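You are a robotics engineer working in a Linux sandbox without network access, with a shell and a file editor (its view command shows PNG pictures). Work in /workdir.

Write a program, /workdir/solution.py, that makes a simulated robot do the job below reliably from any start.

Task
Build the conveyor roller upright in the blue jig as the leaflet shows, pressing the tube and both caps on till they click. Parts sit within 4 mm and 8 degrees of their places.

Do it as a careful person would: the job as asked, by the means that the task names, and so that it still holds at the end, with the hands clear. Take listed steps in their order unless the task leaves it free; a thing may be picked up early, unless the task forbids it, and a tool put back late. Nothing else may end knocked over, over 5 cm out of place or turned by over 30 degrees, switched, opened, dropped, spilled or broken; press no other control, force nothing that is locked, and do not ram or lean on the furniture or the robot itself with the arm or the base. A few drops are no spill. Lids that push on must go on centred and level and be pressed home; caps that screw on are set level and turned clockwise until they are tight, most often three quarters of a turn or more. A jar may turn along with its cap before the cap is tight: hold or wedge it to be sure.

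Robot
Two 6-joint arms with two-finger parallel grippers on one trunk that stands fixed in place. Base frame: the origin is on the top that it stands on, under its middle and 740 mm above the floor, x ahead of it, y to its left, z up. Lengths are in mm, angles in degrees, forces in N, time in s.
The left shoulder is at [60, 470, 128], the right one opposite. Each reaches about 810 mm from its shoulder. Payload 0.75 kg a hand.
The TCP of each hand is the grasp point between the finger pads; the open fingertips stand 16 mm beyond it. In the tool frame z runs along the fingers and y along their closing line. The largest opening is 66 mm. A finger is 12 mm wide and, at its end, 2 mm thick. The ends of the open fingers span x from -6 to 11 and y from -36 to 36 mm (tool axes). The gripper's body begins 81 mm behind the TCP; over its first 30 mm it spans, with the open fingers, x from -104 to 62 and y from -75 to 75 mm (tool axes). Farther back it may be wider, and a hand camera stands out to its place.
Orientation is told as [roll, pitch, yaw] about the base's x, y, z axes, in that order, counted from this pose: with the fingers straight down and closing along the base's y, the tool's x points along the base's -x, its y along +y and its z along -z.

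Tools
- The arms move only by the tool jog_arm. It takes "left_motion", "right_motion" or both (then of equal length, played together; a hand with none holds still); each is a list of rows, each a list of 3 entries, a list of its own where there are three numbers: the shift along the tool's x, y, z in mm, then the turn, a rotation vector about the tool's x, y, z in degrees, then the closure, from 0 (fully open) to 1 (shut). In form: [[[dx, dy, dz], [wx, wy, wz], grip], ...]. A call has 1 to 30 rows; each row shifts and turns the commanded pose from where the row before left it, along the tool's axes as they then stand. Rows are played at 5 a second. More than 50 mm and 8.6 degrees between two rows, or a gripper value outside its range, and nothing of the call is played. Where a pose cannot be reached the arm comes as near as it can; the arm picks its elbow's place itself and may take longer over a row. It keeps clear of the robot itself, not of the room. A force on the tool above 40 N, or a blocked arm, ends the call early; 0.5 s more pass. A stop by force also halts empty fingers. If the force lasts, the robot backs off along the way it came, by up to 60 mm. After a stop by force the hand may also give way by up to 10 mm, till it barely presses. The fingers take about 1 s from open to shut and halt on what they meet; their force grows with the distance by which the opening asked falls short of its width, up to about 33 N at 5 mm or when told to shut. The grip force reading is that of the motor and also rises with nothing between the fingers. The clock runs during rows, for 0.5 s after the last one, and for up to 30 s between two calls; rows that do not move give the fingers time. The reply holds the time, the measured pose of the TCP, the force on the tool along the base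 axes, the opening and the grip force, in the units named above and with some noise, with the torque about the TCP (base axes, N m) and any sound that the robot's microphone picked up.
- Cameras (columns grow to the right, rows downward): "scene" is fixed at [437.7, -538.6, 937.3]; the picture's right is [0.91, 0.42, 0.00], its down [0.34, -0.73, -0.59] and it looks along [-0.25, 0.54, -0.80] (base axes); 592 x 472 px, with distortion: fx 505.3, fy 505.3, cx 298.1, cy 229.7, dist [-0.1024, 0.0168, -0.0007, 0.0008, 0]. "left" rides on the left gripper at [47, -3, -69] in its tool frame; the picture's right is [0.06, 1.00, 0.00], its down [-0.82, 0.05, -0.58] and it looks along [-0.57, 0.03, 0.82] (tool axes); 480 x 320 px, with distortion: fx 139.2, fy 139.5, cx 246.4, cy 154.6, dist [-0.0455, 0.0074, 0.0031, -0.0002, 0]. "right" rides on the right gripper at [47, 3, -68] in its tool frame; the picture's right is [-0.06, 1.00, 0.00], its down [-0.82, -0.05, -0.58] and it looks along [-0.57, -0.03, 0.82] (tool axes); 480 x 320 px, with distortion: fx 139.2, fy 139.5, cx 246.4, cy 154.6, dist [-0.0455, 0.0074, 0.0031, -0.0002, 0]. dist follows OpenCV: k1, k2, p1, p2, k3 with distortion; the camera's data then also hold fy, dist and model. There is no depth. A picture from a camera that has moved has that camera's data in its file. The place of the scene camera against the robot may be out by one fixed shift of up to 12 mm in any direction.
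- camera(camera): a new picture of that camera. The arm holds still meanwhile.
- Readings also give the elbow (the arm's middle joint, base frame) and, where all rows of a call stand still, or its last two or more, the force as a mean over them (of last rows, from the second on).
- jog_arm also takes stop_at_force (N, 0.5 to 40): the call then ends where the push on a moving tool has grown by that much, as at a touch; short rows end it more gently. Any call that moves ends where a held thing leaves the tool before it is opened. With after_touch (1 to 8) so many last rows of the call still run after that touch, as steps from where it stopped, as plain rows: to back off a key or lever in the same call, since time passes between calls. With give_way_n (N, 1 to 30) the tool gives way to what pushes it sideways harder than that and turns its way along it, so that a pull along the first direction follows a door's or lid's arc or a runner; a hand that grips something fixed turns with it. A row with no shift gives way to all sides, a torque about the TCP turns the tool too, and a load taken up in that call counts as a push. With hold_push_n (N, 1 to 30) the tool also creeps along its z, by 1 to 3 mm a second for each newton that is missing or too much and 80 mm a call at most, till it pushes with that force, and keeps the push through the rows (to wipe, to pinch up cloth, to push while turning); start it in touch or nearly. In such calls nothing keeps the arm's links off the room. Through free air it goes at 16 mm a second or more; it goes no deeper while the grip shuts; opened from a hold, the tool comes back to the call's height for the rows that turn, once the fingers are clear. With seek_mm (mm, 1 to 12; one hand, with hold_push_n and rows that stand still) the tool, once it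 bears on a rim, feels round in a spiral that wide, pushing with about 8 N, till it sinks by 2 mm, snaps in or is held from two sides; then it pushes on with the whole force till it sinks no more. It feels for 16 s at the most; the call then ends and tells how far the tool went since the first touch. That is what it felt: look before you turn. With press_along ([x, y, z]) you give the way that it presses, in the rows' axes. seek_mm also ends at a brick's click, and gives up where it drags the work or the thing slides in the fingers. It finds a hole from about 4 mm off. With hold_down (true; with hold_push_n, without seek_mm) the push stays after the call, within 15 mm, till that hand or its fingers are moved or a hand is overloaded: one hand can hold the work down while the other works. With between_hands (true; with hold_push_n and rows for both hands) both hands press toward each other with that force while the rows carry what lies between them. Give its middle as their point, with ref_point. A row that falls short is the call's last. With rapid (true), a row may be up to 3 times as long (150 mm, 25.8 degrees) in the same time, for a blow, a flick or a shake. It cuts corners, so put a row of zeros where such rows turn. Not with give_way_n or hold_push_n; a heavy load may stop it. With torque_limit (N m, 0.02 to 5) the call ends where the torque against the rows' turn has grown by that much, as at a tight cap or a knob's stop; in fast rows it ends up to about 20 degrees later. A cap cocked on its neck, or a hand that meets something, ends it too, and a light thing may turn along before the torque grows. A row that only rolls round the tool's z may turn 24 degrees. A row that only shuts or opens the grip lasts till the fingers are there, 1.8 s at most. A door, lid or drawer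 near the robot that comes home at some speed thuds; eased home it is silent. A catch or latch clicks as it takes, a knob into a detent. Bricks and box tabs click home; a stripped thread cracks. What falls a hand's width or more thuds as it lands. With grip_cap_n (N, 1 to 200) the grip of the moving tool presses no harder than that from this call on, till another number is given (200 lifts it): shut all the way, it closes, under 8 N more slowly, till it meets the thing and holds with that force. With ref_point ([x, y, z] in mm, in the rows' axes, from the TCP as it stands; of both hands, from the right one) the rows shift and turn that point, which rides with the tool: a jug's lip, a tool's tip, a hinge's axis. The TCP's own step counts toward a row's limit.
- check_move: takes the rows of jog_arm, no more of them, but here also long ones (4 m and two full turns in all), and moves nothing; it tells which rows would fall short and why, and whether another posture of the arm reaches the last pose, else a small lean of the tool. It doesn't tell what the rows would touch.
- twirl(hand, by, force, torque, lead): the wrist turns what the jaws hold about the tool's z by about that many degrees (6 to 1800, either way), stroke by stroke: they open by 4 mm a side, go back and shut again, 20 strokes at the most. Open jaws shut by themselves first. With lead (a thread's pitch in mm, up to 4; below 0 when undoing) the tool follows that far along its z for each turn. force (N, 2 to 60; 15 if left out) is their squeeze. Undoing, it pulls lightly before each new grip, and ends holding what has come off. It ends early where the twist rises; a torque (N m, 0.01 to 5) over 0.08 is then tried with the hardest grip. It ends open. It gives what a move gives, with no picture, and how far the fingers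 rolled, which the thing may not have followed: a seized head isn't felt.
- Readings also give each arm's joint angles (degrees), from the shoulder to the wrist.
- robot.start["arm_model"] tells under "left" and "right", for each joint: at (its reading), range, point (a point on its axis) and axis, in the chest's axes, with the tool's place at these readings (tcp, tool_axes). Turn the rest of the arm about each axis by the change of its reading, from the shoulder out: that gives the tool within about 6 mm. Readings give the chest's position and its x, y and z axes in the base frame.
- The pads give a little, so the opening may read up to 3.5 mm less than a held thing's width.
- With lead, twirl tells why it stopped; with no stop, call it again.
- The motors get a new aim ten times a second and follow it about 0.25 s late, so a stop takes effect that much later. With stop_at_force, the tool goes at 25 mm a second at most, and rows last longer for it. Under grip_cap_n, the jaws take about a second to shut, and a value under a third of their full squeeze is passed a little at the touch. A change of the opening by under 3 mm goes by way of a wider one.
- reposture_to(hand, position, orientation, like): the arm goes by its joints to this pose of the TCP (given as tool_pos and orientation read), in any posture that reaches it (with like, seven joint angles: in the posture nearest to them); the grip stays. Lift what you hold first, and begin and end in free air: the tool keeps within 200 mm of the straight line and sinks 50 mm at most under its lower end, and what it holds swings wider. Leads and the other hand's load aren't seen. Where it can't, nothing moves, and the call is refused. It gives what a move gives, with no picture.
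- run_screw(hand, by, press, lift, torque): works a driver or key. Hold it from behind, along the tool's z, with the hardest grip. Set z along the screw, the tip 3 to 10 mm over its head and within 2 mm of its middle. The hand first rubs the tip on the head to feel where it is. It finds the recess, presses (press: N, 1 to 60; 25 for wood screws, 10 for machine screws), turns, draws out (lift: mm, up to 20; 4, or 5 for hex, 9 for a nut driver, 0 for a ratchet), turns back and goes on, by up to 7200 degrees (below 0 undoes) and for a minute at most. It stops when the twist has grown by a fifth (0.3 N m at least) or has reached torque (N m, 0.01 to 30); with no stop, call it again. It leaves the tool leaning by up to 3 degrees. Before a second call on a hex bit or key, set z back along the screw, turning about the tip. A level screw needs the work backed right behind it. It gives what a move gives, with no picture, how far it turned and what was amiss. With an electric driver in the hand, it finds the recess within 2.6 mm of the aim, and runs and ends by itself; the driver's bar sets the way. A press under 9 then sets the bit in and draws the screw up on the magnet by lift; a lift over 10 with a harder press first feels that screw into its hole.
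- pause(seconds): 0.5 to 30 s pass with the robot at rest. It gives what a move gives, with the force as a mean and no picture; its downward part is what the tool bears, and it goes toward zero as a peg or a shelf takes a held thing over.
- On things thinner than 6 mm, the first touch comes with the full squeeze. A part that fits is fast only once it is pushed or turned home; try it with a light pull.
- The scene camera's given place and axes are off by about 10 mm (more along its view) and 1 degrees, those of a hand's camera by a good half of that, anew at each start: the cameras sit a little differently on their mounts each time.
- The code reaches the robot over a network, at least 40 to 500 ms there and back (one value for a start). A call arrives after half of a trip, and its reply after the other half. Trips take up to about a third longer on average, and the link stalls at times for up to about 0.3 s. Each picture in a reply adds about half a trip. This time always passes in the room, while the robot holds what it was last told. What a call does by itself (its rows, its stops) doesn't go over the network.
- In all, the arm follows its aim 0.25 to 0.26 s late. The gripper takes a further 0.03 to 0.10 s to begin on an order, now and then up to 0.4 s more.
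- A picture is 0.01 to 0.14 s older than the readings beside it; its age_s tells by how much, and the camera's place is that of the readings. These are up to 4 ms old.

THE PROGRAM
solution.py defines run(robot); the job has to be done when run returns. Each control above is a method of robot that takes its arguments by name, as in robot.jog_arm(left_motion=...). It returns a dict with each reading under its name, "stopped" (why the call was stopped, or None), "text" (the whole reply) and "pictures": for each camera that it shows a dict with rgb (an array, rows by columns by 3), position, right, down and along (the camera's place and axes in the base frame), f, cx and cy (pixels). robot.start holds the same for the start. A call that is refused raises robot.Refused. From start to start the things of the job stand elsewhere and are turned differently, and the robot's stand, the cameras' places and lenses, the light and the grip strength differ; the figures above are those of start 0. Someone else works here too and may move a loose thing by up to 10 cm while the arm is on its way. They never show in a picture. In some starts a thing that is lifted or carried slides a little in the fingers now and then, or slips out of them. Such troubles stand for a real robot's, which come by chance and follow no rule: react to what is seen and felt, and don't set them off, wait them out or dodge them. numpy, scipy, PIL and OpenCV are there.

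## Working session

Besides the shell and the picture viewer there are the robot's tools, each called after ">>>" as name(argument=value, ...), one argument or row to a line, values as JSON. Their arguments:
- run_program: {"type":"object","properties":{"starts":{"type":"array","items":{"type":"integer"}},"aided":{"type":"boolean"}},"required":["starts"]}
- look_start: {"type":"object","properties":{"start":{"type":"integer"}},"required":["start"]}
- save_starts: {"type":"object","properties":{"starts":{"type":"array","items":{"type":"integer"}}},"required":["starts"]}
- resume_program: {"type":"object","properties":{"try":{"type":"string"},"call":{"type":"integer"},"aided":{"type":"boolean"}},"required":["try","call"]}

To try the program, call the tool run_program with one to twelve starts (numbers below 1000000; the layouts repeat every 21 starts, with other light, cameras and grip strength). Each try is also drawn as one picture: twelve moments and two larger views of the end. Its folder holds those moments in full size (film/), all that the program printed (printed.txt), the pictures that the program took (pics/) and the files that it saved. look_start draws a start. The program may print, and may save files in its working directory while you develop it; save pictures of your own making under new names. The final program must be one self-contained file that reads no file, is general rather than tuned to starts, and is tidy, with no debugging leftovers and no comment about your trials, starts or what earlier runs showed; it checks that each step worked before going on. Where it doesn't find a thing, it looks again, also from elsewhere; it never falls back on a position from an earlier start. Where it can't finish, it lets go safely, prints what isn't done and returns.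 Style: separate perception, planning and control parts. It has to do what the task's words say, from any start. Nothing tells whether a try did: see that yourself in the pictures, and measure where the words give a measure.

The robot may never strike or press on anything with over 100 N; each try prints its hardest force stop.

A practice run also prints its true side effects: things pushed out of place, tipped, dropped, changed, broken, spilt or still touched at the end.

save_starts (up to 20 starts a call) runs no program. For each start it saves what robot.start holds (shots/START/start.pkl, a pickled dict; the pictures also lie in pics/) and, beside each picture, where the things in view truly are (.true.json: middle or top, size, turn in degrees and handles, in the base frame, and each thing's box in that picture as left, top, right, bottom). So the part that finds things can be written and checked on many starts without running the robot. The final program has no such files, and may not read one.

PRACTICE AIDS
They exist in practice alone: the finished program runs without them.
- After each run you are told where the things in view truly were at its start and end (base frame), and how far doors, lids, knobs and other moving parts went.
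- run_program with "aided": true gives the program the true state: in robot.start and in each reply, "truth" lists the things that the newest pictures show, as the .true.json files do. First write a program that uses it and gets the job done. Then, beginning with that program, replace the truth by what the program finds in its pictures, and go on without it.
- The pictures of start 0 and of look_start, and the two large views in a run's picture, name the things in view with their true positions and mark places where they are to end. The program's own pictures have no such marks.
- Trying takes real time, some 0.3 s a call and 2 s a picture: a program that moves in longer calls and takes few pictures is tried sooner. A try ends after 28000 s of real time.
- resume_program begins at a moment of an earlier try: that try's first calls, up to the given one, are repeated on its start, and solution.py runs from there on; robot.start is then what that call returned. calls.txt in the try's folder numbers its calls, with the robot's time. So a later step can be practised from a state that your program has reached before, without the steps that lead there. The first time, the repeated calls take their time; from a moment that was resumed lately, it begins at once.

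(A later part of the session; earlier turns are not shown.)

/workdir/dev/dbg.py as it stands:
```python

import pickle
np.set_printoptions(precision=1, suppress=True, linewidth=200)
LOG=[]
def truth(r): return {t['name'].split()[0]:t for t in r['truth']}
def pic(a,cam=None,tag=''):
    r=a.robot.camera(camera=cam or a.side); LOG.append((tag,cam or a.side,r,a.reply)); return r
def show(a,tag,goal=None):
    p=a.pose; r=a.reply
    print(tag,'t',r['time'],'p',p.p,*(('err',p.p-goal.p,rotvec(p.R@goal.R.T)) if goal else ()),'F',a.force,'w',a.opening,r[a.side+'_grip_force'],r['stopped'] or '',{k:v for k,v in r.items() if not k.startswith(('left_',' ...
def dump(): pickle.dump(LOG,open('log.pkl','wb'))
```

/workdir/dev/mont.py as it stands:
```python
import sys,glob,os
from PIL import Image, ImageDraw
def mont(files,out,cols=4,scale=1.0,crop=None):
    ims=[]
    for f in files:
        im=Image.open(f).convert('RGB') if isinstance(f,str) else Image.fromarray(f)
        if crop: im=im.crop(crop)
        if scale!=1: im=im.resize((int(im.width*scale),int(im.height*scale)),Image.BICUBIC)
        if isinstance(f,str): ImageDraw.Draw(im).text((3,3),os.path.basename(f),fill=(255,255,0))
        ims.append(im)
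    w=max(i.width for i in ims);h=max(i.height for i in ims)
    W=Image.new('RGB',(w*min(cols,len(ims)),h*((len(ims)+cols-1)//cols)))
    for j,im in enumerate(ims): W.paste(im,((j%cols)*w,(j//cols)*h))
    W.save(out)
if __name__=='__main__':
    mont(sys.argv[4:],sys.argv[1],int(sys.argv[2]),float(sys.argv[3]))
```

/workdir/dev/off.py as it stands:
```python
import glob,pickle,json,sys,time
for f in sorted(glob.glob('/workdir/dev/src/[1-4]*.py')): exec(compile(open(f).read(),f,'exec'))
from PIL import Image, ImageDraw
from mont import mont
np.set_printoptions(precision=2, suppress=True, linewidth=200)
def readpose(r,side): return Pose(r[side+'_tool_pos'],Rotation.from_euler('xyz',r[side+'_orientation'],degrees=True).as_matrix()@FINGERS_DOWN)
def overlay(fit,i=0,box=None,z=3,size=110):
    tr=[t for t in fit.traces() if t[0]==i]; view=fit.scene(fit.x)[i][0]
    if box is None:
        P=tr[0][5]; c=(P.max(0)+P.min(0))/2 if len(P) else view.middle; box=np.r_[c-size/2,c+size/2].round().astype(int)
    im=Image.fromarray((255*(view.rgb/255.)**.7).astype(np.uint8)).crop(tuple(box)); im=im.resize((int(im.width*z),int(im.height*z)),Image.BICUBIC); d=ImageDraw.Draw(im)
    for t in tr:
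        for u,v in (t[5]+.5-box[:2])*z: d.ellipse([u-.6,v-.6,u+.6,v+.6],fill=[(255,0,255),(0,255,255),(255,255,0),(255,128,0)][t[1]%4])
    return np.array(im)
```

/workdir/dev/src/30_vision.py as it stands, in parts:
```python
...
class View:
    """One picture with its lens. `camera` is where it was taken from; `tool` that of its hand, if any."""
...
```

>>> run_program(
  starts=[0,1,2,3,4,5,6,7,8,9,10,11],
  aided=true,
)

```text
start 0: the program ran to its end; ended at 35 s after 45 calls; force stops 0; side effects: none; picture: runs/008_start0/film.png
truly, at the start (base frame, mm): steel spindle middle [20.0, -260.0, 104.0], turned 90.0 degrees; black drive pulley middle [198.0, -257.0, 23.0], turned 83.0 degrees; roller tube middle [184.0, -149.0, 50.0], turned 144.0 degrees; yellow bearing cap middle [143.0, 116.0, 14.0], turned 69.0 degrees; red spindle cap middle [94.0, -254.0, 10.0], turned 130.0 degrees
truly, at the end (base frame, mm): steel spindle middle [20.0, -260.0, 104.0], turned 90.0 degrees; black drive pulley middle [198.0, -257.0, 23.0], turned 83.0 degrees; roller tube middle [184.0, -149.0, 50.0], turned 144.0 degrees; yellow bearing cap middle [143.0, 116.0, 14.0], turned 69.0 degrees; red spindle cap middle [94.0, -254.0, 10.0], turned 130.0 degrees
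row is in reach': ''}
140 130 {'stopped': None, 'every row is in reach': ''}
140 200 {'stopped': None, 'every row is in reach': ''}
100 30 {'stopped': None, 'every row is in reach': ''}
100 130 {'stopped': None, 'every row is in reach': ''}
100 200 {'stopped': None, 'every row is in reach': ''}
80 30 {'stopped': None, 'left hand would fall short': "row 3 (row 3: the arm would meet the robot's body; short by 42.0 mm and 0.0 degrees; no clear posture reaches the last pose from here)"}
80 130 {'stopped': None, 'every row is in reach': ''}
80 200 {'stopped': None, 'every row is in reach': ''}
60 30 {'stopped': None, 'left hand would fall short': "row 3 (row 3: the arm would meet the robot's body; short by 90.0 mm and 0.0 degrees; no clear posture reaches the last pose from here)"}
60 130 {'stopped': None, 'every row is in reach': ''}
60 200 {'stopped': None, 'every row is in reach': ''}
40 30 {'stopped': None, 'left hand would fall short': "row 3 (row 3: the arm would meet the robot's body; short by 151.0 mm and 0.0 degrees; no clear posture reaches the last pose from here)"}
40 130 {'stopped': None, 'left hand would fall short': "row 3 (row 3: the arm would meet the robot's body; short by 52.0 mm and 0.0 degrees; no clear posture reaches the last pose from here)"}
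40 200 {'stopped': None, 'every row is in reach': ''}
20 30 {'stopped': None, 'left hand would fall short': "row 3 (row 3: the arm would meet the robot's body; short by 214.0 mm and 0.0 degrees; no clear posture reaches the last pose from here)"}
20 130 {'stopped': None, 'left hand would fall short': "row 3 (row 3: the arm would meet the robot's body; short by 114.0 mm and 0.0 degrees; no clear posture reaches the last pose from here)"}
20 200 {'stopped': None, 'left hand would fall short': "row 3 (row 3: the arm would meet the robot's body; short by 44.0 mm and 0.0 degrees; no clear posture reaches the last pose from here)"}
0 30 {'stopped': None, 'left hand would fall short': "row 2, 3 (row 2: the arm would meet the robot's body; short by 18.0 mm and 2.0 degrees; no clear posture reaches the last pose from here)"}
0 130 {'stopped': None, 'left hand would fall short': "row 2, 3 (row 2: the arm would meet the robot's body; short by 18.0 mm and 2.0 degrees; no clear posture reaches the last pose from here)"}
0 200 {'stopped': None, 'left hand would fall short': "row 2, 3 (row 2: the arm would meet the robot's body; short by 18.0 mm and 2.0 degrees; no clear posture reaches the last pose from here)"}

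start 1: the program ran to its end; ended at 26 s after 15 calls; force stops 0; side effects: none; picture: runs/008_start1/film.png
truly, at the start (base frame, mm): steel spindle middle [488.0, 375.0, 104.0], turned -135.0 degrees; black drive pulley middle [244.0, 333.0, 23.0], turned -147.0 degrees; roller tube middle [89.0, 80.0, 50.0], turned -128.0 degrees; yellow bearing cap middle [182.0, -23.0, 14.0], turned 94.0 degrees; red spindle cap middle [404.0, 279.0, 10.0], turned -70.0 degrees
truly, at the end (base frame, mm): steel spindle middle [488.0, 375.0, 104.0], turned -135.0 degrees; black drive pulley middle [244.0, 333.0, 23.0], turned -147.0 degrees; roller tube middle [89.0, 80.0, 50.0], turned -128.0 degrees; yellow bearing cap middle [182.0, -23.0, 14.0], turned 94.0 degrees; red spindle cap middle [404.0, 279.0, 10.0], turned -70.0 degrees
park t 3.3 p [351.5 469.  325.5] err [ 1.5 -1.  -4.5] [-0.2  0.8 -0.2] F [-6.8  0.2 -7.1] w 66.0 0.1  
park t 5.8 p [ 352.6 -470.1  328.8] err [ 2.6 -0.1 -1.2] [-0.1  0.1 -0.2] F [5.4 0.3 5.7] w 66.0 0.0  
survey t 9.2 p [282.8 283.7 331.3] err [0.6 0.1 1.3] [ 0.1 -0.2  0.5] F [-3.6  4.4 -6.8] w 66.0 0.1  
survey t 12.2 p [111.9 184.6 330.7] err [1.5 0.2 0.7] [ 0.3 -0.4  0.2] F [-0.3  6.6 -6.6] w 66.0 0.1  
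park t 16.3 p [350.2 469.5 330.3] err [ 0.2 -0.5  0.3] [-0.5 -0.2 -0.2] F [-6.7 -0.8 -6.3] w 66.0 0.0  
survey t 19.1 p [ 280.7 -284.1  327.6] err [-1.5 -0.5 -2.4] [-0.6  0.   0.1] F [-5.7 -4.  -6.4] w 66.0 0.1  
survey t 22.1 p [ 109.5 -184.6  327.4] err [-0.9 -0.2 -2.6] [-0.6 -0.5  0. ] F [-0.3 -6.  -5.3] w 66.0 0.0  
park t 26.2 p [ 348.6 -471.4  334. ] err [-1.4 -1.4  4. ] [ 0.7 -0.8  0.4] F [-4.8  0.2 -6.2] w 66.0 0.1

start 2: the program ran to its end; ended at 29 s after 15 calls; force stops 0; side effects: none; picture: runs/008_start2/film.png
truly, at the start (base frame, mm): steel spindle middle [488.0, 375.0, 104.0], turned -135.0 degrees; black drive pulley middle [185.0, 75.0, 23.0], turned -127.0 degrees; roller tube middle [150.0, -49.0, 50.0], turned 97.0 degrees; yellow bearing cap middle [69.0, 237.0, 14.0], turned -40.0 degrees; red spindle cap middle [137.0, 185.0, 10.0], turned 6.0 degrees; leaflet middle [441.0, 64.0, 133.0], turned -148.0 degrees
truly, at the end (base frame, mm): steel spindle middle [488.0, 375.0, 104.0], turned -135.0 degrees; black drive pulley middle [185.0, 75.0, 23.0], turned -127.0 degrees; roller tube middle [150.0, -49.0, 50.0], turned 97.0 degrees; yellow bearing cap middle [69.0, 237.0, 14.0], turned -40.0 degrees; red spindle cap middle [137.0, 185.0, 10.0], turned 6.0 degrees
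park t 2.4 p [351.1 469.  326.8] err [ 1.1 -1.  -3.2] [-0.2  0.6 -0.2] F [-5.9 -0.2 -5.1] w 66.0 0.0  
park t 5.0 p [ 352.9 -470.5  327.8] err [ 2.9 -0.5 -2.2] [ 0.1  0.3 -0. ] F [5.4 0.5 4.8] w 66.0 0.0  
survey t 9.1 p [282.9 284.2 330.2] err [0.7 0.6 0.2] [ 0.3 -0.5  0.3] F [-4.2  4.7 -5. ] w 66.0 0.1  
survey t 12.6 p [108.5 185.  329.1] err [-1.9  0.6 -0.9] [ 0.6 -0.3 -0.3] F [-0.2  5.2 -5. ] w 66.0 0.0  
park t 17.2 p [350.9 471.8 328.8] err [ 0.9  1.8 -1.2] [-0.7 -0.4 -0.2] F [-5.9 -0.6 -5. ] w 66.0 0.1  
survey t 20.5 p [ 279.8 -286.4  331.1] err [-2.4 -2.8  1.1] [-0.3 -0.4 -0.2] F [-3.2 -3.  -5.8] w 66.0 0.1  
survey t 23.6 p [ 108.7 -183.9  325.7] err [-1.7  0.5 -4.3] [-1.1 -0.3 -0.1] F [-1.3 -5.9 -5.3] w 66.0 0.1  
park t 28.3 p [ 350.2 -469.9  332.9] err [0.2 0.1 2.9] [ 0.6 -1.   0.3] F [-6.3  0.  -4.9] w 66.0 0.1

start 3: the program ran to its end; ended at 31 s after 45 calls; force stops 0; side effects: none; picture: runs/008_start3/film.png
truly, at the start (base frame, mm): steel spindle middle [304.0, -276.0, 104.0], turned 135.0 degrees; black drive pulley middle [155.0, -160.0, 23.0], turned -156.0 degrees; roller tube middle [37.0, -134.0, 50.0], turned -92.0 degrees; yellow bearing cap middle [232.0, 77.0, 14.0], turned -42.0 degrees; red spindle cap middle [402.0, -149.0, 10.0], turned -14.0 degrees
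truly, at the end (base frame, mm): steel spindle middle [304.0, -276.0, 104.0], turned 135.0 degrees; black drive pulley middle [155.0, -160.0, 23.0], turned -156.0 degrees; roller tube middle [37.0, -134.0, 50.0], turned -92.0 degrees; yellow bearing cap middle [232.0, 77.0, 14.0], turned -42.0 degrees; red spindle cap middle [402.0, -149.0, 10.0], turned -14.0 degrees
eet the robot's body; short by 6.0 mm and 0.0 degrees; no clear posture reaches the last pose from here; it does with the tool turned by [-1.0, 15.0, 0.0] degrees about the base axes)"}
100 130 {'stopped': None, 'every row is in reach': ''}
100 200 {'stopped': None, 'every row is in reach': ''}
80 30 {'stopped': None, 'left hand would fall short': "row 3 (row 3: the arm would meet the robot's body; short by 46.0 mm and 0.0 degrees; no clear posture reaches the last pose from here)"}
80 130 {'stopped': None, 'every row is in reach': ''}
80 200 {'stopped': None, 'every row is in reach': ''}
60 30 {'stopped': None, 'left hand would fall short': "row 3 (row 3: the arm would meet the robot's body; short by 93.0 mm and 0.0 degrees; no clear posture reaches the last pose from here)"}
60 130 {'stopped': None, 'every row is in reach': ''}
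60 200 {'stopped': None, 'every row is in reach': ''}
40 30 {'stopped': None, 'left hand would fall short': "row 3 (row 3: the arm would meet the robot's body; short by 152.0 mm and 0.0 degrees; no clear posture reaches the last pose from here)"}
40 130 {'stopped': None, 'left hand would fall short': "row 3 (row 3: the arm would meet the robot's body; short by 53.0 mm and 0.0 degrees; no clear posture reaches the last pose from here)"}
40 200 {'stopped': None, 'every row is in reach': ''}
20 30 {'stopped': None, 'left hand would fall short': "row 3 (row 3: the arm would meet the robot's body; short by 214.0 mm and 0.0 degrees; no clear posture reaches the last pose from here)"}
20 130 {'stopped': None, 'left hand would fall short': "row 3 (row 3: the arm would meet the robot's body; short by 114.0 mm and 0.0 degrees; no clear posture reaches the last pose from here)"}
20 200 {'stopped': None, 'left hand would fall short': "row 3 (row 3: the arm would meet the robot's body; short by 44.0 mm and 0.0 degrees; no clear posture reaches the last pose from here)"}
0 30 {'stopped': None, 'left hand would fall short': "row 2, 3 (row 2: the arm would meet the robot's body; short by 17.0 mm and 2.0 degrees; no clear posture reaches the last pose from here)"}
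0 130 {'stopped': None, 'left hand would fall short': "row 2, 3 (row 2: the arm would meet the robot's body; short by 17.0 mm and 2.0 degrees; no clear posture reaches the last pose from here)"}
0 200 {'stopped': None, 'left hand would fall short': "row 2, 3 (row 2: the arm would meet the robot's body; short by 17.0 mm and 2.0 degrees; no clear posture reaches the last pose from here)"}

start 4: the program ran to its end; ended at 24 s after 15 calls; force stops 0; side effects: none; picture: runs/008_start4/film.png
truly, at the start (base frame, mm): steel spindle middle [488.0, 375.0, 104.0], turned -135.0 degrees; black drive pulley middle [404.0, 356.0, 23.0], turned -106.0 degrees; roller tube middle [317.0, 281.0, 50.0], turned -1.0 degrees; yellow bearing cap middle [150.0, -88.0, 14.0], turned 149.0 degrees; red spindle cap middle [164.0, 116.0, 10.0], turned 71.0 degrees
truly, at the end (base frame, mm): steel spindle middle [488.0, 375.0, 104.0], turned -135.0 degrees; black drive pulley middle [404.0, 356.0, 23.0], turned -106.0 degrees; roller tube middle [317.0, 281.0, 50.0], turned -1.0 degrees; yellow bearing cap middle [150.0, -88.0, 14.0], turned 149.0 degrees; red spindle cap middle [164.0, 116.0, 10.0], turned 71.0 degrees
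park t 1.7 p [350.9 469.4 328.3] err [ 0.9 -0.6 -1.7] [-0.2  0.4 -0.1] F [-5.   0.  -3.7] w 66.1 0.2  
park t 4.1 p [ 351.4 -469.9  329.4] err [ 1.4  0.1 -0.6] [ 0.   0.2 -0.1] F [ 4.4 -0.6  4. ] w 66.1 0.0  
survey t 7.4 p [282.2 283.6 329.2] err [ 0.   0.  -0.8] [ 0.5 -0.3  0.2] F [-3.8  2.8 -4.9] w 66.1 0.0  
survey t 10.2 p [109.1 181.7 327.8] err [-1.3 -2.7 -2.2] [ 0.5 -0.4 -0. ] F [-1.3  5.4 -5.1] w 66.1 0.0  
park t 14.3 p [348.1 470.5 334.1] err [-1.9  0.5  4.1] [-0.8 -0.8 -0.4] F [-5.2  0.2 -5.7] w 66.1 0.1  
survey t 17.1 p [ 279.9 -283.5  328.2] err [-2.3  0.1 -1.8] [-0.6 -0.1  0.1] F [-4.4 -2.7 -5.4] w 66.1 0.0  
survey t 19.8 p [ 110.9 -181.1  326.1] err [ 0.5  3.3 -3.9] [-0.7 -0.5 -0.2] F [-1.2 -5.7 -5.6] w 66.1 0.1  
park t 24.0 p [ 348.1 -470.2  335.2] err [-1.9 -0.2  5.2] [ 0.8 -1.1  0.1] F [-5.   0.5 -6.4] w 66.1 0.0

start 5: the program ran to its end; ended at 20 s after 15 calls; force stops 0; side effects: none; picture: runs/008_start5/film.png
truly, at the start (base frame, mm): steel spindle middle [488.0, 375.0, 104.0], turned -135.0 degrees; black drive pulley middle [561.0, 285.0, 23.0], turned 26.0 degrees; roller tube middle [142.0, 50.0, 50.0], turned 138.0 degrees; yellow bearing cap middle [34.0, -152.0, 14.0], turned 59.0 degrees; red spindle cap middle [210.0, 329.0, 10.0], turned -132.0 degrees
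truly, at the end (base frame, mm): steel spindle middle [488.0, 375.0, 104.0], turned -135.0 degrees; black drive pulley middle [561.0, 285.0, 23.0], turned 26.0 degrees; roller tube middle [142.0, 50.0, 50.0], turned 138.0 degrees; yellow bearing cap middle [34.0, -152.0, 14.0], turned 59.0 degrees; red spindle cap middle [210.0, 329.0, 10.0], turned -132.0 degrees
park t 2.8 p [351.1 467.6 327.1] err [ 1.1 -2.4 -2.9] [-0.3  0.5 -0.1] F [-5.4  0.2 -5.3] w 66.0 0.0  
park t 5.0 p [ 352.4 -470.7  329.2] err [ 2.4 -0.7 -0.8] [0.  0.2 0. ] F [5.3 0.5 4.7] w 66.0 0.1  
survey t 7.2 p [283.5 285.2 328.5] err [ 1.3  1.6 -1.5] [ 0.4 -0.1  0.1] F [-4.3  3.8 -4.8] w 66.0 0.0  
survey t 9.2 p [109.4 184.7 330.9] err [-1.   0.3  0.9] [ 0.1 -0.4  0. ] F [-1.   4.8 -5.9] w 66.0 0.0  
park t 12.7 p [352.9 469.8 330.5] err [ 2.9 -0.2  0.5] [-0.6 -0.1 -0.2] F [-5.3  0.2 -6.5] w 66.0 0.0  
survey t 14.8 p [ 277.3 -286.9  329.1] err [-4.9 -3.3 -0.9] [-0.6 -0.1 -0.2] F [-3.2 -3.3 -5.2] w 66.0 0.2  
survey t 16.9 p [ 107.7 -179.4  324.9] err [-2.7  5.  -5.1] [-0.8 -0.5  0.1] F [-1.3 -4.6 -4.2] w 66.0 0.0  
park t 20.3 p [ 348.9 -470.7  333. ] err [-1.1 -0.7  3. ] [ 0.8 -0.9  0.5] F [-5.6 -0.7 -4.5] w 66.0 0.1

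start 6: the program ran to its end; ended at 21 s after 15 calls; force stops 0; side effects: none; picture: runs/008_start6/film.png
truly, at the start (base frame, mm): steel spindle middle [488.0, 375.0, 104.0], turned -135.0 degrees; black drive pulley middle [250.0, 319.0, 23.0], turned -23.0 degrees; roller tube middle [106.0, 121.0, 50.0], turned -108.0 degrees; yellow bearing cap middle [50.0, -103.0, 14.0], turned -10.0 degrees; red spindle cap middle [367.0, 216.0, 10.0], turned 69.0 degrees
truly, at the end (base frame, mm): steel spindle middle [488.0, 375.0, 104.0], turned -135.0 degrees; black drive pulley middle [250.0, 319.0, 23.0], turned -23.0 degrees; roller tube middle [106.0, 121.0, 50.0], turned -108.0 degrees; yellow bearing cap middle [50.0, -103.0, 14.0], turned -10.0 degrees; red spindle cap middle [367.0, 216.0, 10.0], turned 69.0 degrees
park t 1.4 p [347.8 470.4 328.3] err [-2.2  0.4 -1.7] [0.  0.4 0. ] F [-4.1 -0.3 -4.6] w 66.0 0.0  
park t 3.7 p [ 352.9 -470.3  328. ] err [ 2.9 -0.3 -2. ] [ 0.2  0.4 -0.1] F [ 6.4 -0.4  4.7] w 66.0 0.0  
survey t 6.4 p [285.  284.  328.1] err [ 2.8  0.4 -1.9] [0.4 0.2 0.3] F [-4.5  4.3 -5.6] w 66.0 0.0  
survey t 8.8 p [108.2 182.  326.8] err [-2.2 -2.4 -3.2] [ 0.5 -0.5 -0.1] F [-0.7  5.3 -7.3] w 66.0 0.1  
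park t 12.6 p [348.4 469.3 333. ] err [-1.6 -0.7  3. ] [-0.6 -0.7 -0.2] F [-6.2  0.6 -6.4] w 66.0 0.1  
survey t 15.0 p [ 278.2 -285.3  330.3] err [-4.  -1.7  0.3] [-0.5 -0.5  0.1] F [-3.9 -2.6 -4.8] w 66.0 0.1  
survey t 17.4 p [ 111.4 -183.8  326.8] err [ 1.   0.6 -3.2] [-0.7 -0.3 -0.1] F [-1.3 -5.2 -4.3] w 66.0 0.0  
park t 21.2 p [ 349.3 -470.   333.7] err [-0.7  0.   3.7] [ 0.6 -0.8  0.2] F [-5.2  0.  -4.7] w 66.0 0.0

start 7: the program ran to its end; ended at 22 s after 15 calls; force stops 0; side effects: none; picture: runs/008_start7/film.png
truly, at the start (base frame, mm): steel spindle middle [488.0, 445.0, 104.0], turned -135.0 degrees; black drive pulley middle [431.0, 349.0, 23.0], turned 53.0 degrees; roller tube middle [51.0, 106.0, 50.0], turned -136.0 degrees; yellow bearing cap middle [67.0, -59.0, 14.0], turned -142.0 degrees; red spindle cap middle [354.0, 220.0, 10.0], turned -132.0 degrees
truly, at the end (base frame, mm): steel spindle middle [488.0, 445.0, 104.0], turned -135.0 degrees; black drive pulley middle [431.0, 349.0, 23.0], turned 53.0 degrees; roller tube middle [51.0, 106.0, 50.0], turned -136.0 degrees; yellow bearing cap middle [67.0, -59.0, 14.0], turned -142.0 degrees; red spindle cap middle [354.0, 220.0, 10.0], turned -132.0 degrees
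park t 1.3 p [348.5 470.6 328.8] err [-1.5  0.6 -1.2] [-0.1  0.3 -0.1] F [-4.1 -0.1 -6. ] w 66.0 0.0  
park t 3.9 p [ 352.9 -471.1  326.6] err [ 2.9 -1.1 -3.4] [-0.1  0.5  0. ] F [ 6.1 -1.3  2.3] w 66.0 0.0  
survey t 6.7 p [285.8 282.1 328. ] err [ 3.6 -1.5 -2. ] [0.6 0.1 0.3] F [-4.9  3.4 -6.2] w 66.0 0.1  
survey t 9.1 p [106.5 188.5 327.4] err [-3.9  4.1 -2.6] [ 0.7 -0.3 -0.1] F [-1.6  5.7 -5.2] w 66.0 0.0  
park t 13.0 p [351.  469.3 330.5] err [ 1.  -0.7  0.5] [-0.6 -0.4 -0.4] F [-6.1 -0.8 -5.5] w 66.0 0.0  
survey t 15.5 p [ 279.2 -283.   331. ] err [-3.   0.6  1. ] [-0.1 -0.5 -0. ] F [-5.4 -4.3 -7.2] w 66.0 0.1  
survey t 17.9 p [ 108.1 -185.   326.7] err [-2.3 -0.6 -3.3] [-0.8 -0.3  0. ] F [-1.3 -6.3 -6. ] w 66.0 0.0  
park t 21.8 p [ 348.8 -470.9  336.7] err [-1.2 -0.9  6.7] [ 0.6 -1.   0.1] F [-5.6  0.  -7.2] w 66.0 0.1

start 8: the program ran to its end; ended at 35 s after 45 calls; force stops 0; side effects: none; picture: runs/008_start8/film.png
truly, at the start (base frame, mm): steel spindle middle [70.0, -310.0, 104.0], turned 90.0 degrees; black drive pulley middle [159.0, -162.0, 23.0], turned -141.0 degrees; roller tube middle [247.0, 108.0, 50.0], turned 150.0 degrees; yellow bearing cap middle [43.0, 154.0, 14.0], turned 66.0 degrees; red spindle cap middle [120.0, -248.0, 10.0], turned -102.0 degrees
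truly, at the end (base frame, mm): steel spindle middle [70.0, -310.0, 104.0], turned 90.0 degrees; black drive pulley middle [159.0, -162.0, 23.0], turned -141.0 degrees; roller tube middle [247.0, 108.0, 50.0], turned 150.0 degrees; yellow bearing cap middle [43.0, 154.0, 14.0], turned 66.0 degrees; red spindle cap middle [120.0, -248.0, 10.0], turned -102.0 degrees
eet the robot's body; short by 4.0 mm and 0.0 degrees; no clear posture reaches the last pose from here; it does with the tool turned by [-1.0, 15.0, 0.0] degrees about the base axes)"}
100 130 {'stopped': None, 'every row is in reach': ''}
100 200 {'stopped': None, 'every row is in reach': ''}
80 30 {'stopped': None, 'left hand would fall short': "row 3 (row 3: the arm would meet the robot's body; short by 45.0 mm and 0.0 degrees; no clear posture reaches the last pose from here)"}
80 130 {'stopped': None, 'every row is in reach': ''}
80 200 {'stopped': None, 'every row is in reach': ''}
60 30 {'stopped': None, 'left hand would fall short': "row 3 (row 3: the arm would meet the robot's body; short by 91.0 mm and 0.0 degrees; no clear posture reaches the last pose from here)"}
60 130 {'stopped': None, 'every row is in reach': ''}
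60 200 {'stopped': None, 'every row is in reach': ''}
40 30 {'stopped': None, 'left hand would fall short': "row 3 (row 3: the arm would meet the robot's body; short by 154.0 mm and 0.0 degrees; no clear posture reaches the last pose from here)"}
40 130 {'stopped': None, 'left hand would fall short': "row 3 (row 3: the arm would meet the robot's body; short by 54.0 mm and 0.0 degrees; no clear posture reaches the last pose from here)"}
40 200 {'stopped': None, 'every row is in reach': ''}
20 30 {'stopped': None, 'left hand would fall short': "row 3 (row 3: the arm would meet the robot's body; short by 217.0 mm and 0.0 degrees; no clear posture reaches the last pose from here)"}
20 130 {'stopped': None, 'left hand would fall short': "row 3 (row 3: the arm would meet the robot's body; short by 117.0 mm and 0.0 degrees; no clear posture reaches the last pose from here)"}
20 200 {'stopped': None, 'left hand would fall short': "row 3 (row 3: the arm would meet the robot's body; short by 46.0 mm and 0.0 degrees; no clear posture reaches the last pose from here)"}
0 30 {'stopped': None, 'left hand would fall short': "row 2, 3 (row 2: the arm would meet the robot's body; short by 19.0 mm and 2.0 degrees; no clear posture reaches the last pose from here)"}
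0 130 {'stopped': None, 'left hand would fall short': "row 2, 3 (row 2: the arm would meet the robot's body; short by 19.0 mm and 2.0 degrees; no clear posture reaches the last pose from here)"}
0 200 {'stopped': None, 'left hand would fall short': "row 2, 3 (row 2: the arm would meet the robot's body; short by 19.0 mm and 2.0 degrees; no clear posture reaches the last pose from here)"}

start 9: the program ran to its end; ended at 20 s after 15 calls; force stops 0; side effects: none; picture: runs/008_start9/film.png
truly, at the start (base frame, mm): steel spindle middle [488.0, 375.0, 104.0], turned -135.0 degrees; black drive pulley middle [374.0, 260.0, 23.0], turned 62.0 degrees; roller tube middle [163.0, 81.0, 50.0], turned 4.0 degrees; yellow bearing cap middle [24.0, 151.0, 14.0], turned -26.0 degrees; red spindle cap middle [526.0, 150.0, 10.0], turned -95.0 degrees; leaflet middle [320.0, -63.0, 133.0], turned -130.0 degrees
truly, at the end (base frame, mm): steel spindle middle [488.0, 375.0, 104.0], turned -135.0 degrees; black drive pulley middle [374.0, 260.0, 23.0], turned 62.0 degrees; roller tube middle [163.0, 81.0, 50.0], turned 4.0 degrees; yellow bearing cap middle [24.0, 151.0, 14.0], turned -26.0 degrees; red spindle cap middle [526.0, 150.0, 10.0], turned -95.0 degrees
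park t 1.6 p [352.2 469.2 328.4] err [ 2.2 -0.8 -1.6] [-0.1  0.2  0. ] F [-5.6 -0.5 -5.6] w 66.0 0.1  
park t 3.8 p [ 352.4 -469.5  328.3] err [ 2.4  0.5 -1.7] [-0.   0.3  0.2] F [6.4 0.3 4.8] w 66.0 0.0  
survey t 6.0 p [283.6 282.8 330.4] err [ 1.4 -0.8  0.4] [ 0.4 -0.2  0.1] F [-3.8  3.2 -6.4] w 66.0 0.0  
survey t 8.2 p [109.8 185.6 327.7] err [-0.6  1.2 -2.3] [ 0.6 -0.7 -0.1] F [-0.6  5.5 -5.3] w 66.0 0.1  
park t 11.7 p [347.9 469.8 330.7] err [-2.1 -0.2  0.7] [-0.8 -0.4 -0.3] F [-5.2 -0.8 -3.3] w 66.0 0.1  
survey t 13.8 p [ 281.  -285.5  330.8] err [-1.2 -1.9  0.8] [-0.1 -0.3 -0.1] F [-4.7 -4.9 -6.6] w 66.0 0.1  
survey t 16.0 p [ 106.  -183.3  328.7] err [-4.4  1.1 -1.3] [-0.6 -0.6  0.1] F [ 0.  -6.6 -6.2] w 66.0 0.0  
park t 19.6 p [ 348.3 -469.2  330.8] err [-1.7  0.8  0.8] [ 0.6 -0.3  0.3] F [-6.6 -0.3 -6.1] w 66.0 0.0

start 10: the program ran to its end; ended at 27 s after 15 calls; force stops 0; side effects: none; picture: runs/008_start10/film.png
truly, at the start (base frame, mm): steel spindle middle [20.0, -260.0, 104.0], turned 90.0 degrees; black drive pulley middle [198.0, -160.0, 23.0], turned 55.0 degrees; roller tube middle [198.0, 203.0, 50.0], turned -84.0 degrees; yellow bearing cap middle [218.0, 284.0, 14.0], turned -94.0 degrees; red spindle cap middle [100.0, -139.0, 10.0], turned 59.0 degrees
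truly, at the end (base frame, mm): steel spindle middle [20.0, -260.0, 104.0], turned 90.0 degrees; black drive pulley middle [198.0, -160.0, 23.0], turned 55.0 degrees; roller tube middle [198.0, 203.0, 50.0], turned -84.0 degrees; yellow bearing cap middle [218.0, 284.0, 14.0], turned -94.0 degrees; red spindle cap middle [100.0, -139.0, 10.0], turned 59.0 degrees
park t 5.0 p [348.9 469.8 326.5] err [-1.1 -0.2 -3.5] [-0.9  0.5 -0.2] F [-5.3 -1.1 -5.3] w 65.9 0.1  
park t 10.2 p [ 349.6 -472.2  323.9] err [-0.4 -2.2 -6.1] [ 0.8  0.8 -0. ] F [-6.   0.5 -5.4] w 65.9 0.0  
survey t 12.6 p [283.7 284.  330.9] err [1.5 0.4 0.9] [ 0.3 -0.7  0.5] F [-5.   3.3 -5.9] w 65.9 0.1  
survey t 14.9 p [109.8 183.2 328.7] err [-0.6 -1.2 -1.3] [ 0.2 -0.8  0.1] F [-1.1  6.  -5.7] w 65.9 0.1  
park t 18.6 p [349.5 470.1 333. ] err [-0.5  0.1  3. ] [-0.9  0.2 -0.3] F [-6.7 -0.8 -6.8] w 65.9 0.0  
survey t 20.8 p [ 283.8 -283.8  331.9] err [ 1.6 -0.2  1.9] [-0.3 -0.8 -0.4] F [-4.5 -4.2 -7.3] w 65.9 0.1  
survey t 23.1 p [ 106.5 -184.8  330.7] err [-3.9 -0.4  0.7] [-0.2 -0.8  0. ] F [-0.8 -6.  -6.3] w 65.9 0.0  
park t 26.9 p [ 351.6 -469.9  330.9] err [1.6 0.1 0.9] [0.8 0.3 0.3] F [-6.3  0.  -5.7] w 65.9 0.0

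start 11: the program ran to its end; ended at 29 s after 15 calls; force stops 0; side effects: none; picture: runs/008_start11/film.png
truly, at the start (base frame, mm): steel spindle middle [70.0, -310.0, 104.0], turned 90.0 degrees; black drive pulley middle [80.0, -209.0, 23.0], turned -19.0 degrees; roller tube middle [233.0, 184.0, 50.0], turned 57.0 degrees; yellow bearing cap middle [45.0, 299.0, 14.0], turned -48.0 degrees; red spindle cap middle [116.0, 128.0, 10.0], turned 124.0 degrees
truly, at the end (base frame, mm): steel spindle middle [70.0, -310.0, 104.0], turned 90.0 degrees; black drive pulley middle [80.0, -209.0, 23.0], turned -19.0 degrees; roller tube middle [233.0, 184.0, 50.0], turned 57.0 degrees; yellow bearing cap middle [45.0, 299.0, 14.0], turned -48.0 degrees; red spindle cap middle [116.0, 128.0, 10.0], turned 124.0 degrees
park t 4.8 p [351.9 470.6 326.8] err [ 1.9  0.6 -3.2] [-0.7  0.5 -0.2] F [-6.  -0.7 -6. ] w 65.9 0.1  
park t 10.0 p [ 348.8 -472.4  327.6] err [-1.2 -2.4 -2.4] [ 1.   0.4 -0. ] F [-6.  -0.5 -5.6] w 65.9 0.0  
survey t 12.9 p [283.3 285.6 331.6] err [1.1 2.  1.6] [ 0.3 -0.8  0.5] F [-3.7  3.5 -6.7] w 65.9 0.0  
survey t 15.6 p [109.1 184.2 328.5] err [-1.3 -0.2 -1.5] [ 0.3 -0.6 -0.2] F [-1.2  5.9 -6.2] w 65.9 0.0  
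park t 19.4 p [350.2 471.7 329.7] err [ 0.2  1.7 -0.3] [-0.9  0.3 -0.1] F [-6.5 -0.5 -5.3] w 65.9 0.1  
survey t 22.0 p [ 282.8 -282.7  333.3] err [0.6 0.9 3.3] [-0.  -0.9 -0.4] F [-4.1 -3.4 -6.4] w 65.9 0.1  
survey t 24.5 p [ 107.1 -184.5  329.5] err [-3.3 -0.1 -0.5] [-0.3 -1.   0.2] F [-1.4 -5.2 -6.4] w 65.9 0.0  
park t 28.5 p [ 350.9 -472.8  326.6] err [ 0.9 -2.8 -3.4] [0.8 0.6 0.5] F [-5.6  0.  -5.1] w 65.9 0.0
```

```bash
cd /workdir/dev; grep -E "nudged|repost|rest" ../runs/008_start0/printed.txt | cut -c1-200; cat >> dbg.py <<'E'
import builtins
_dbg=open('debug.txt','w')
def print(*a,**k): builtins.print(*a,**k,file=_dbg,flush=True)
E
cat src/[1-5]*.py dbg.py e5.py > ../solution.py
```

```text
nudged t 21.7 p [352.2 477.8 327.9] err [-3.7  0.6  2.7] [-0.2 -0.5 -0.1] F [-2.  -0.4  1.1] w 66.1 0.1  
repost t 22.6 p [352.8 477.9 327.3] err [ 0.6  0.1 -0.6] [0.1 0.1 0. ] F [-2.5  0.3 -2.1] w 66.1 0.0  
rest t 23.9 p [352.8 477.9 327.2] err [ 0.6  0.1 -0.7] [0.1 0.1 0. ] F [-2.1 -0.2 -1.2] w 66.1 0.1  
nudged t 24.8 p [356.1 482.4 320.8] err [-1.1 -0.4  0.9] [-0.4  0.1  0.1] F [ 1.  -0.1  3.2] w 66.1 0.1  
repost t 25.8 p [356.3 482.4 319.7] err [ 0.2  0.  -1.1] [ 0.2  0.2 -0.2] F [0.2 0.8 1.4] w 66.1 0.0  
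rest t 27.1 p [356.3 482.3 319.5] err [ 0.2 -0.1 -1.3] [ 0.2  0.2 -0.2] F [-0.9  0.1  1. ] w 66.1 0.1  
nudged t 28.0 p [360.2 486.2 313.3] err [-0.9 -1.2  0.5] [-0.3  0.2 -0.1] F [0.8 0.5 3. ] w 66.1 0.0  
repost t 28.9 p [360.2 486.4 312.8] err [ 0.   0.2 -0.5] [0.1 0.1 0.1] F [0.  0.9 2.5] w 66.1 0.1  
rest t 30.2 p [359.9 486.4 312.4] err [-0.3  0.2 -0.9] [0.1 0.1 0.1] F [-0.2 -0.1  2. ] w 66.1 0.0  
```

>>> run_program(
  starts=[12,13,14,15,16,17,18,19,20],
  aided=true,
)

```text
start 12: the program ran to its end; ended at 21 s after 15 calls; force stops 0; side effects: none; picture: runs/009_start12/film.png
truly, at the start (base frame, mm): steel spindle middle [488.0, 445.0, 104.0], turned -135.0 degrees; black drive pulley middle [495.0, 346.0, 23.0], turned 3.0 degrees; roller tube middle [170.0, -54.0, 50.0], turned 39.0 degrees; yellow bearing cap middle [104.0, 212.0, 14.0], turned -79.0 degrees; red spindle cap middle [295.0, 171.0, 10.0], turned -143.0 degrees
truly, at the end (base frame, mm): steel spindle middle [488.0, 445.0, 104.0], turned -135.0 degrees; black drive pulley middle [495.0, 346.0, 23.0], turned 3.0 degrees; roller tube middle [170.0, -54.0, 50.0], turned 39.0 degrees; yellow bearing cap middle [104.0, 212.0, 14.0], turned -79.0 degrees; red spindle cap middle [295.0, 171.0, 10.0], turned -143.0 degrees; leaflet middle [514.0, 132.0, 133.0], turned -134.0 degrees

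start 13: the program ran to its end; ended at 24 s after 15 calls; force stops 0; side effects: none; picture: runs/009_start13/film.png
truly, at the start (base frame, mm): steel spindle middle [70.0, -260.0, 104.0], turned 90.0 degrees; black drive pulley middle [119.0, -182.0, 23.0], turned -21.0 degrees; roller tube middle [325.0, 128.0, 50.0], turned -24.0 degrees; yellow bearing cap middle [231.0, 207.0, 14.0], turned -3.0 degrees; red spindle cap middle [221.0, -167.0, 10.0], turned -131.0 degrees
truly, at the end (base frame, mm): steel spindle middle [70.0, -260.0, 104.0], turned 90.0 degrees; black drive pulley middle [119.0, -182.0, 23.0], turned -21.0 degrees; roller tube middle [325.0, 128.0, 50.0], turned -24.0 degrees; yellow bearing cap middle [231.0, 207.0, 14.0], turned -3.0 degrees; red spindle cap middle [221.0, -167.0, 10.0], turned -131.0 degrees

start 14: the program ran to its end; ended at 25 s after 15 calls; force stops 0; side effects: none; picture: runs/009_start14/film.png
truly, at the start (base frame, mm): steel spindle middle [20.0, -260.0, 104.0], turned 90.0 degrees; black drive pulley middle [190.0, -151.0, 23.0], turned 113.0 degrees; roller tube middle [161.0, 117.0, 50.0], turned 109.0 degrees; yellow bearing cap middle [28.0, 226.0, 14.0], turned 106.0 degrees; red spindle cap middle [64.0, -60.0, 10.0], turned 15.0 degrees
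truly, at the end (base frame, mm): steel spindle middle [20.0, -260.0, 104.0], turned 90.0 degrees; black drive pulley middle [190.0, -151.0, 23.0], turned 113.0 degrees; roller tube middle [161.0, 117.0, 50.0], turned 109.0 degrees; yellow bearing cap middle [28.0, 226.0, 14.0], turned 106.0 degrees; red spindle cap middle [64.0, -60.0, 10.0], turned 15.0 degrees

start 15: the program ran to its end; ended at 22 s after 15 calls; force stops 0; side effects: none; picture: runs/009_start15/film.png
truly, at the start (base frame, mm): steel spindle middle [488.0, 375.0, 104.0], turned -135.0 degrees; black drive pulley middle [334.0, 315.0, 23.0], turned -123.0 degrees; roller tube middle [148.0, -25.0, 50.0], turned 149.0 degrees; yellow bearing cap middle [92.0, 244.0, 14.0], turned 32.0 degrees; red spindle cap middle [128.0, 73.0, 10.0], turned 178.0 degrees; leaflet middle [459.0, 92.0, 133.0], turned -131.0 degrees
truly, at the end (base frame, mm): steel spindle middle [488.0, 375.0, 104.0], turned -135.0 degrees; black drive pulley middle [334.0, 315.0, 23.0], turned -123.0 degrees; roller tube middle [148.0, -25.0, 50.0], turned 149.0 degrees; yellow bearing cap middle [92.0, 244.0, 14.0], turned 32.0 degrees; red spindle cap middle [128.0, 73.0, 10.0], turned 178.0 degrees

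start 16: the program ran to its end; ended at 22 s after 15 calls; force stops 0; side effects: none; picture: runs/009_start16/film.png
truly, at the start (base frame, mm): steel spindle middle [488.0, 375.0, 104.0], turned -135.0 degrees; black drive pulley middle [341.0, 407.0, 23.0], turned -68.0 degrees; roller tube middle [108.0, 95.0, 50.0], turned 105.0 degrees; yellow bearing cap middle [76.0, -169.0, 14.0], turned -134.0 degrees; red spindle cap middle [519.0, 280.0, 10.0], turned 104.0 degrees; leaflet middle [359.0, 13.0, 133.0], turned -115.0 degrees
truly, at the end (base frame, mm): steel spindle middle [488.0, 375.0, 104.0], turned -135.0 degrees; black drive pulley middle [341.0, 407.0, 23.0], turned -68.0 degrees; roller tube middle [108.0, 95.0, 50.0], turned 105.0 degrees; yellow bearing cap middle [76.0, -169.0, 14.0], turned -134.0 degrees; red spindle cap middle [519.0, 280.0, 10.0], turned 104.0 degrees

start 17: the program ran to its end; ended at 27 s after 15 calls; force stops 0; side effects: none; picture: runs/009_start17/film.png
truly, at the start (base frame, mm): steel spindle middle [70.0, -260.0, 104.0], turned 90.0 degrees; black drive pulley middle [212.0, -319.0, 23.0], turned -52.0 degrees; roller tube middle [122.0, 155.0, 50.0], turned 128.0 degrees; yellow bearing cap middle [315.0, 224.0, 14.0], turned -94.0 degrees; red spindle cap middle [272.0, -115.0, 10.0], turned -139.0 degrees
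truly, at the end (base frame, mm): steel spindle middle [70.0, -260.0, 104.0], turned 90.0 degrees; black drive pulley middle [212.0, -319.0, 23.0], turned -52.0 degrees; roller tube middle [122.0, 155.0, 50.0], turned 128.0 degrees; yellow bearing cap middle [315.0, 224.0, 14.0], turned -94.0 degrees; red spindle cap middle [272.0, -115.0, 10.0], turned -139.0 degrees

start 18: the program ran to its end; ended at 21 s after 15 calls; force stops 0; side effects: none; picture: runs/009_start18/film.png
truly, at the start (base frame, mm): steel spindle middle [488.0, 375.0, 104.0], turned -135.0 degrees; black drive pulley middle [372.0, 173.0, 23.0], turned -167.0 degrees; roller tube middle [154.0, -65.0, 50.0], turned 21.0 degrees; yellow bearing cap middle [86.0, 127.0, 14.0], turned 71.0 degrees; red spindle cap middle [139.0, 74.0, 10.0], turned 139.0 degrees
truly, at the end (base frame, mm): steel spindle middle [488.0, 375.0, 104.0], turned -135.0 degrees; black drive pulley middle [372.0, 173.0, 23.0], turned -167.0 degrees; roller tube middle [154.0, -65.0, 50.0], turned 21.0 degrees; yellow bearing cap middle [86.0, 127.0, 14.0], turned 71.0 degrees; red spindle cap middle [139.0, 74.0, 10.0], turned 139.0 degrees

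start 19: the program ran to its end; ended at 20 s after 15 calls; force stops 0; side effects: none; picture: runs/009_start19/film.png
truly, at the start (base frame, mm): steel spindle middle [488.0, 375.0, 104.0], turned -135.0 degrees; black drive pulley middle [110.0, 287.0, 23.0], turned -15.0 degrees; roller tube middle [164.0, 59.0, 50.0], turned 66.0 degrees; yellow bearing cap middle [204.0, -142.0, 14.0], turned 121.0 degrees; red spindle cap middle [311.0, 281.0, 10.0], turned 146.0 degrees
truly, at the end (base frame, mm): steel spindle middle [488.0, 375.0, 104.0], turned -135.0 degrees; black drive pulley middle [110.0, 287.0, 23.0], turned -15.0 degrees; roller tube middle [164.0, 59.0, 50.0], turned 66.0 degrees; yellow bearing cap middle [204.0, -142.0, 14.0], turned 121.0 degrees; red spindle cap middle [311.0, 281.0, 10.0], turned 146.0 degrees

start 20: the program ran to its end; ended at 24 s after 15 calls; force stops 0; side effects: none; picture: runs/009_start20/film.png
truly, at the start (base frame, mm): steel spindle middle [488.0, 375.0, 104.0], turned -135.0 degrees; black drive pulley middle [179.0, 107.0, 23.0], turned -109.0 degrees; roller tube middle [88.0, 68.0, 50.0], turned -135.0 degrees; yellow bearing cap middle [274.0, 4.0, 14.0], turned -30.0 degrees; red spindle cap middle [549.0, 277.0, 10.0], turned 33.0 degrees
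truly, at the end (base frame, mm): steel spindle middle [488.0, 375.0, 104.0], turned -135.0 degrees; black drive pulley middle [179.0, 107.0, 23.0], turned -109.0 degrees; roller tube middle [88.0, 68.0, 50.0], turned -135.0 degrees; yellow bearing cap middle [274.0, 4.0, 14.0], turned -30.0 degrees; red spindle cap middle [549.0, 277.0, 10.0], turned 33.0 degrees
```

```bash
cd /workdir/dev; cat > data.py <<'E'
from off import *
def survey(s):
    f=glob.glob(f'/workdir/runs/00[89]_start{s}/log.pkl')[0]; L=pickle.load(open(f,'rb')); out=[]; T={}
    for tag,cam,r,rep in L:
        for t in r['truth']: T[t['name'].split()[0]]=t
        for c,p in r['pictures'].items():
            v=View(p); v.name=f'{tag}_{c}'; v.cam=c; v.rep=rep; out.append(v)
    return out,T
E
python3 - <<'E'
import sys; sys.path.insert(0,'/workdir/dev')
from data import *
ims=[]
for s in (0,14,9,16):
    V,T=survey(s); ims+=[v.rgb for v in V if v.name in('0_left','40_left','80_left','40_right')]
mont(ims,'/tmp/m.png',4,1)
E
```

```text
(no output)
```

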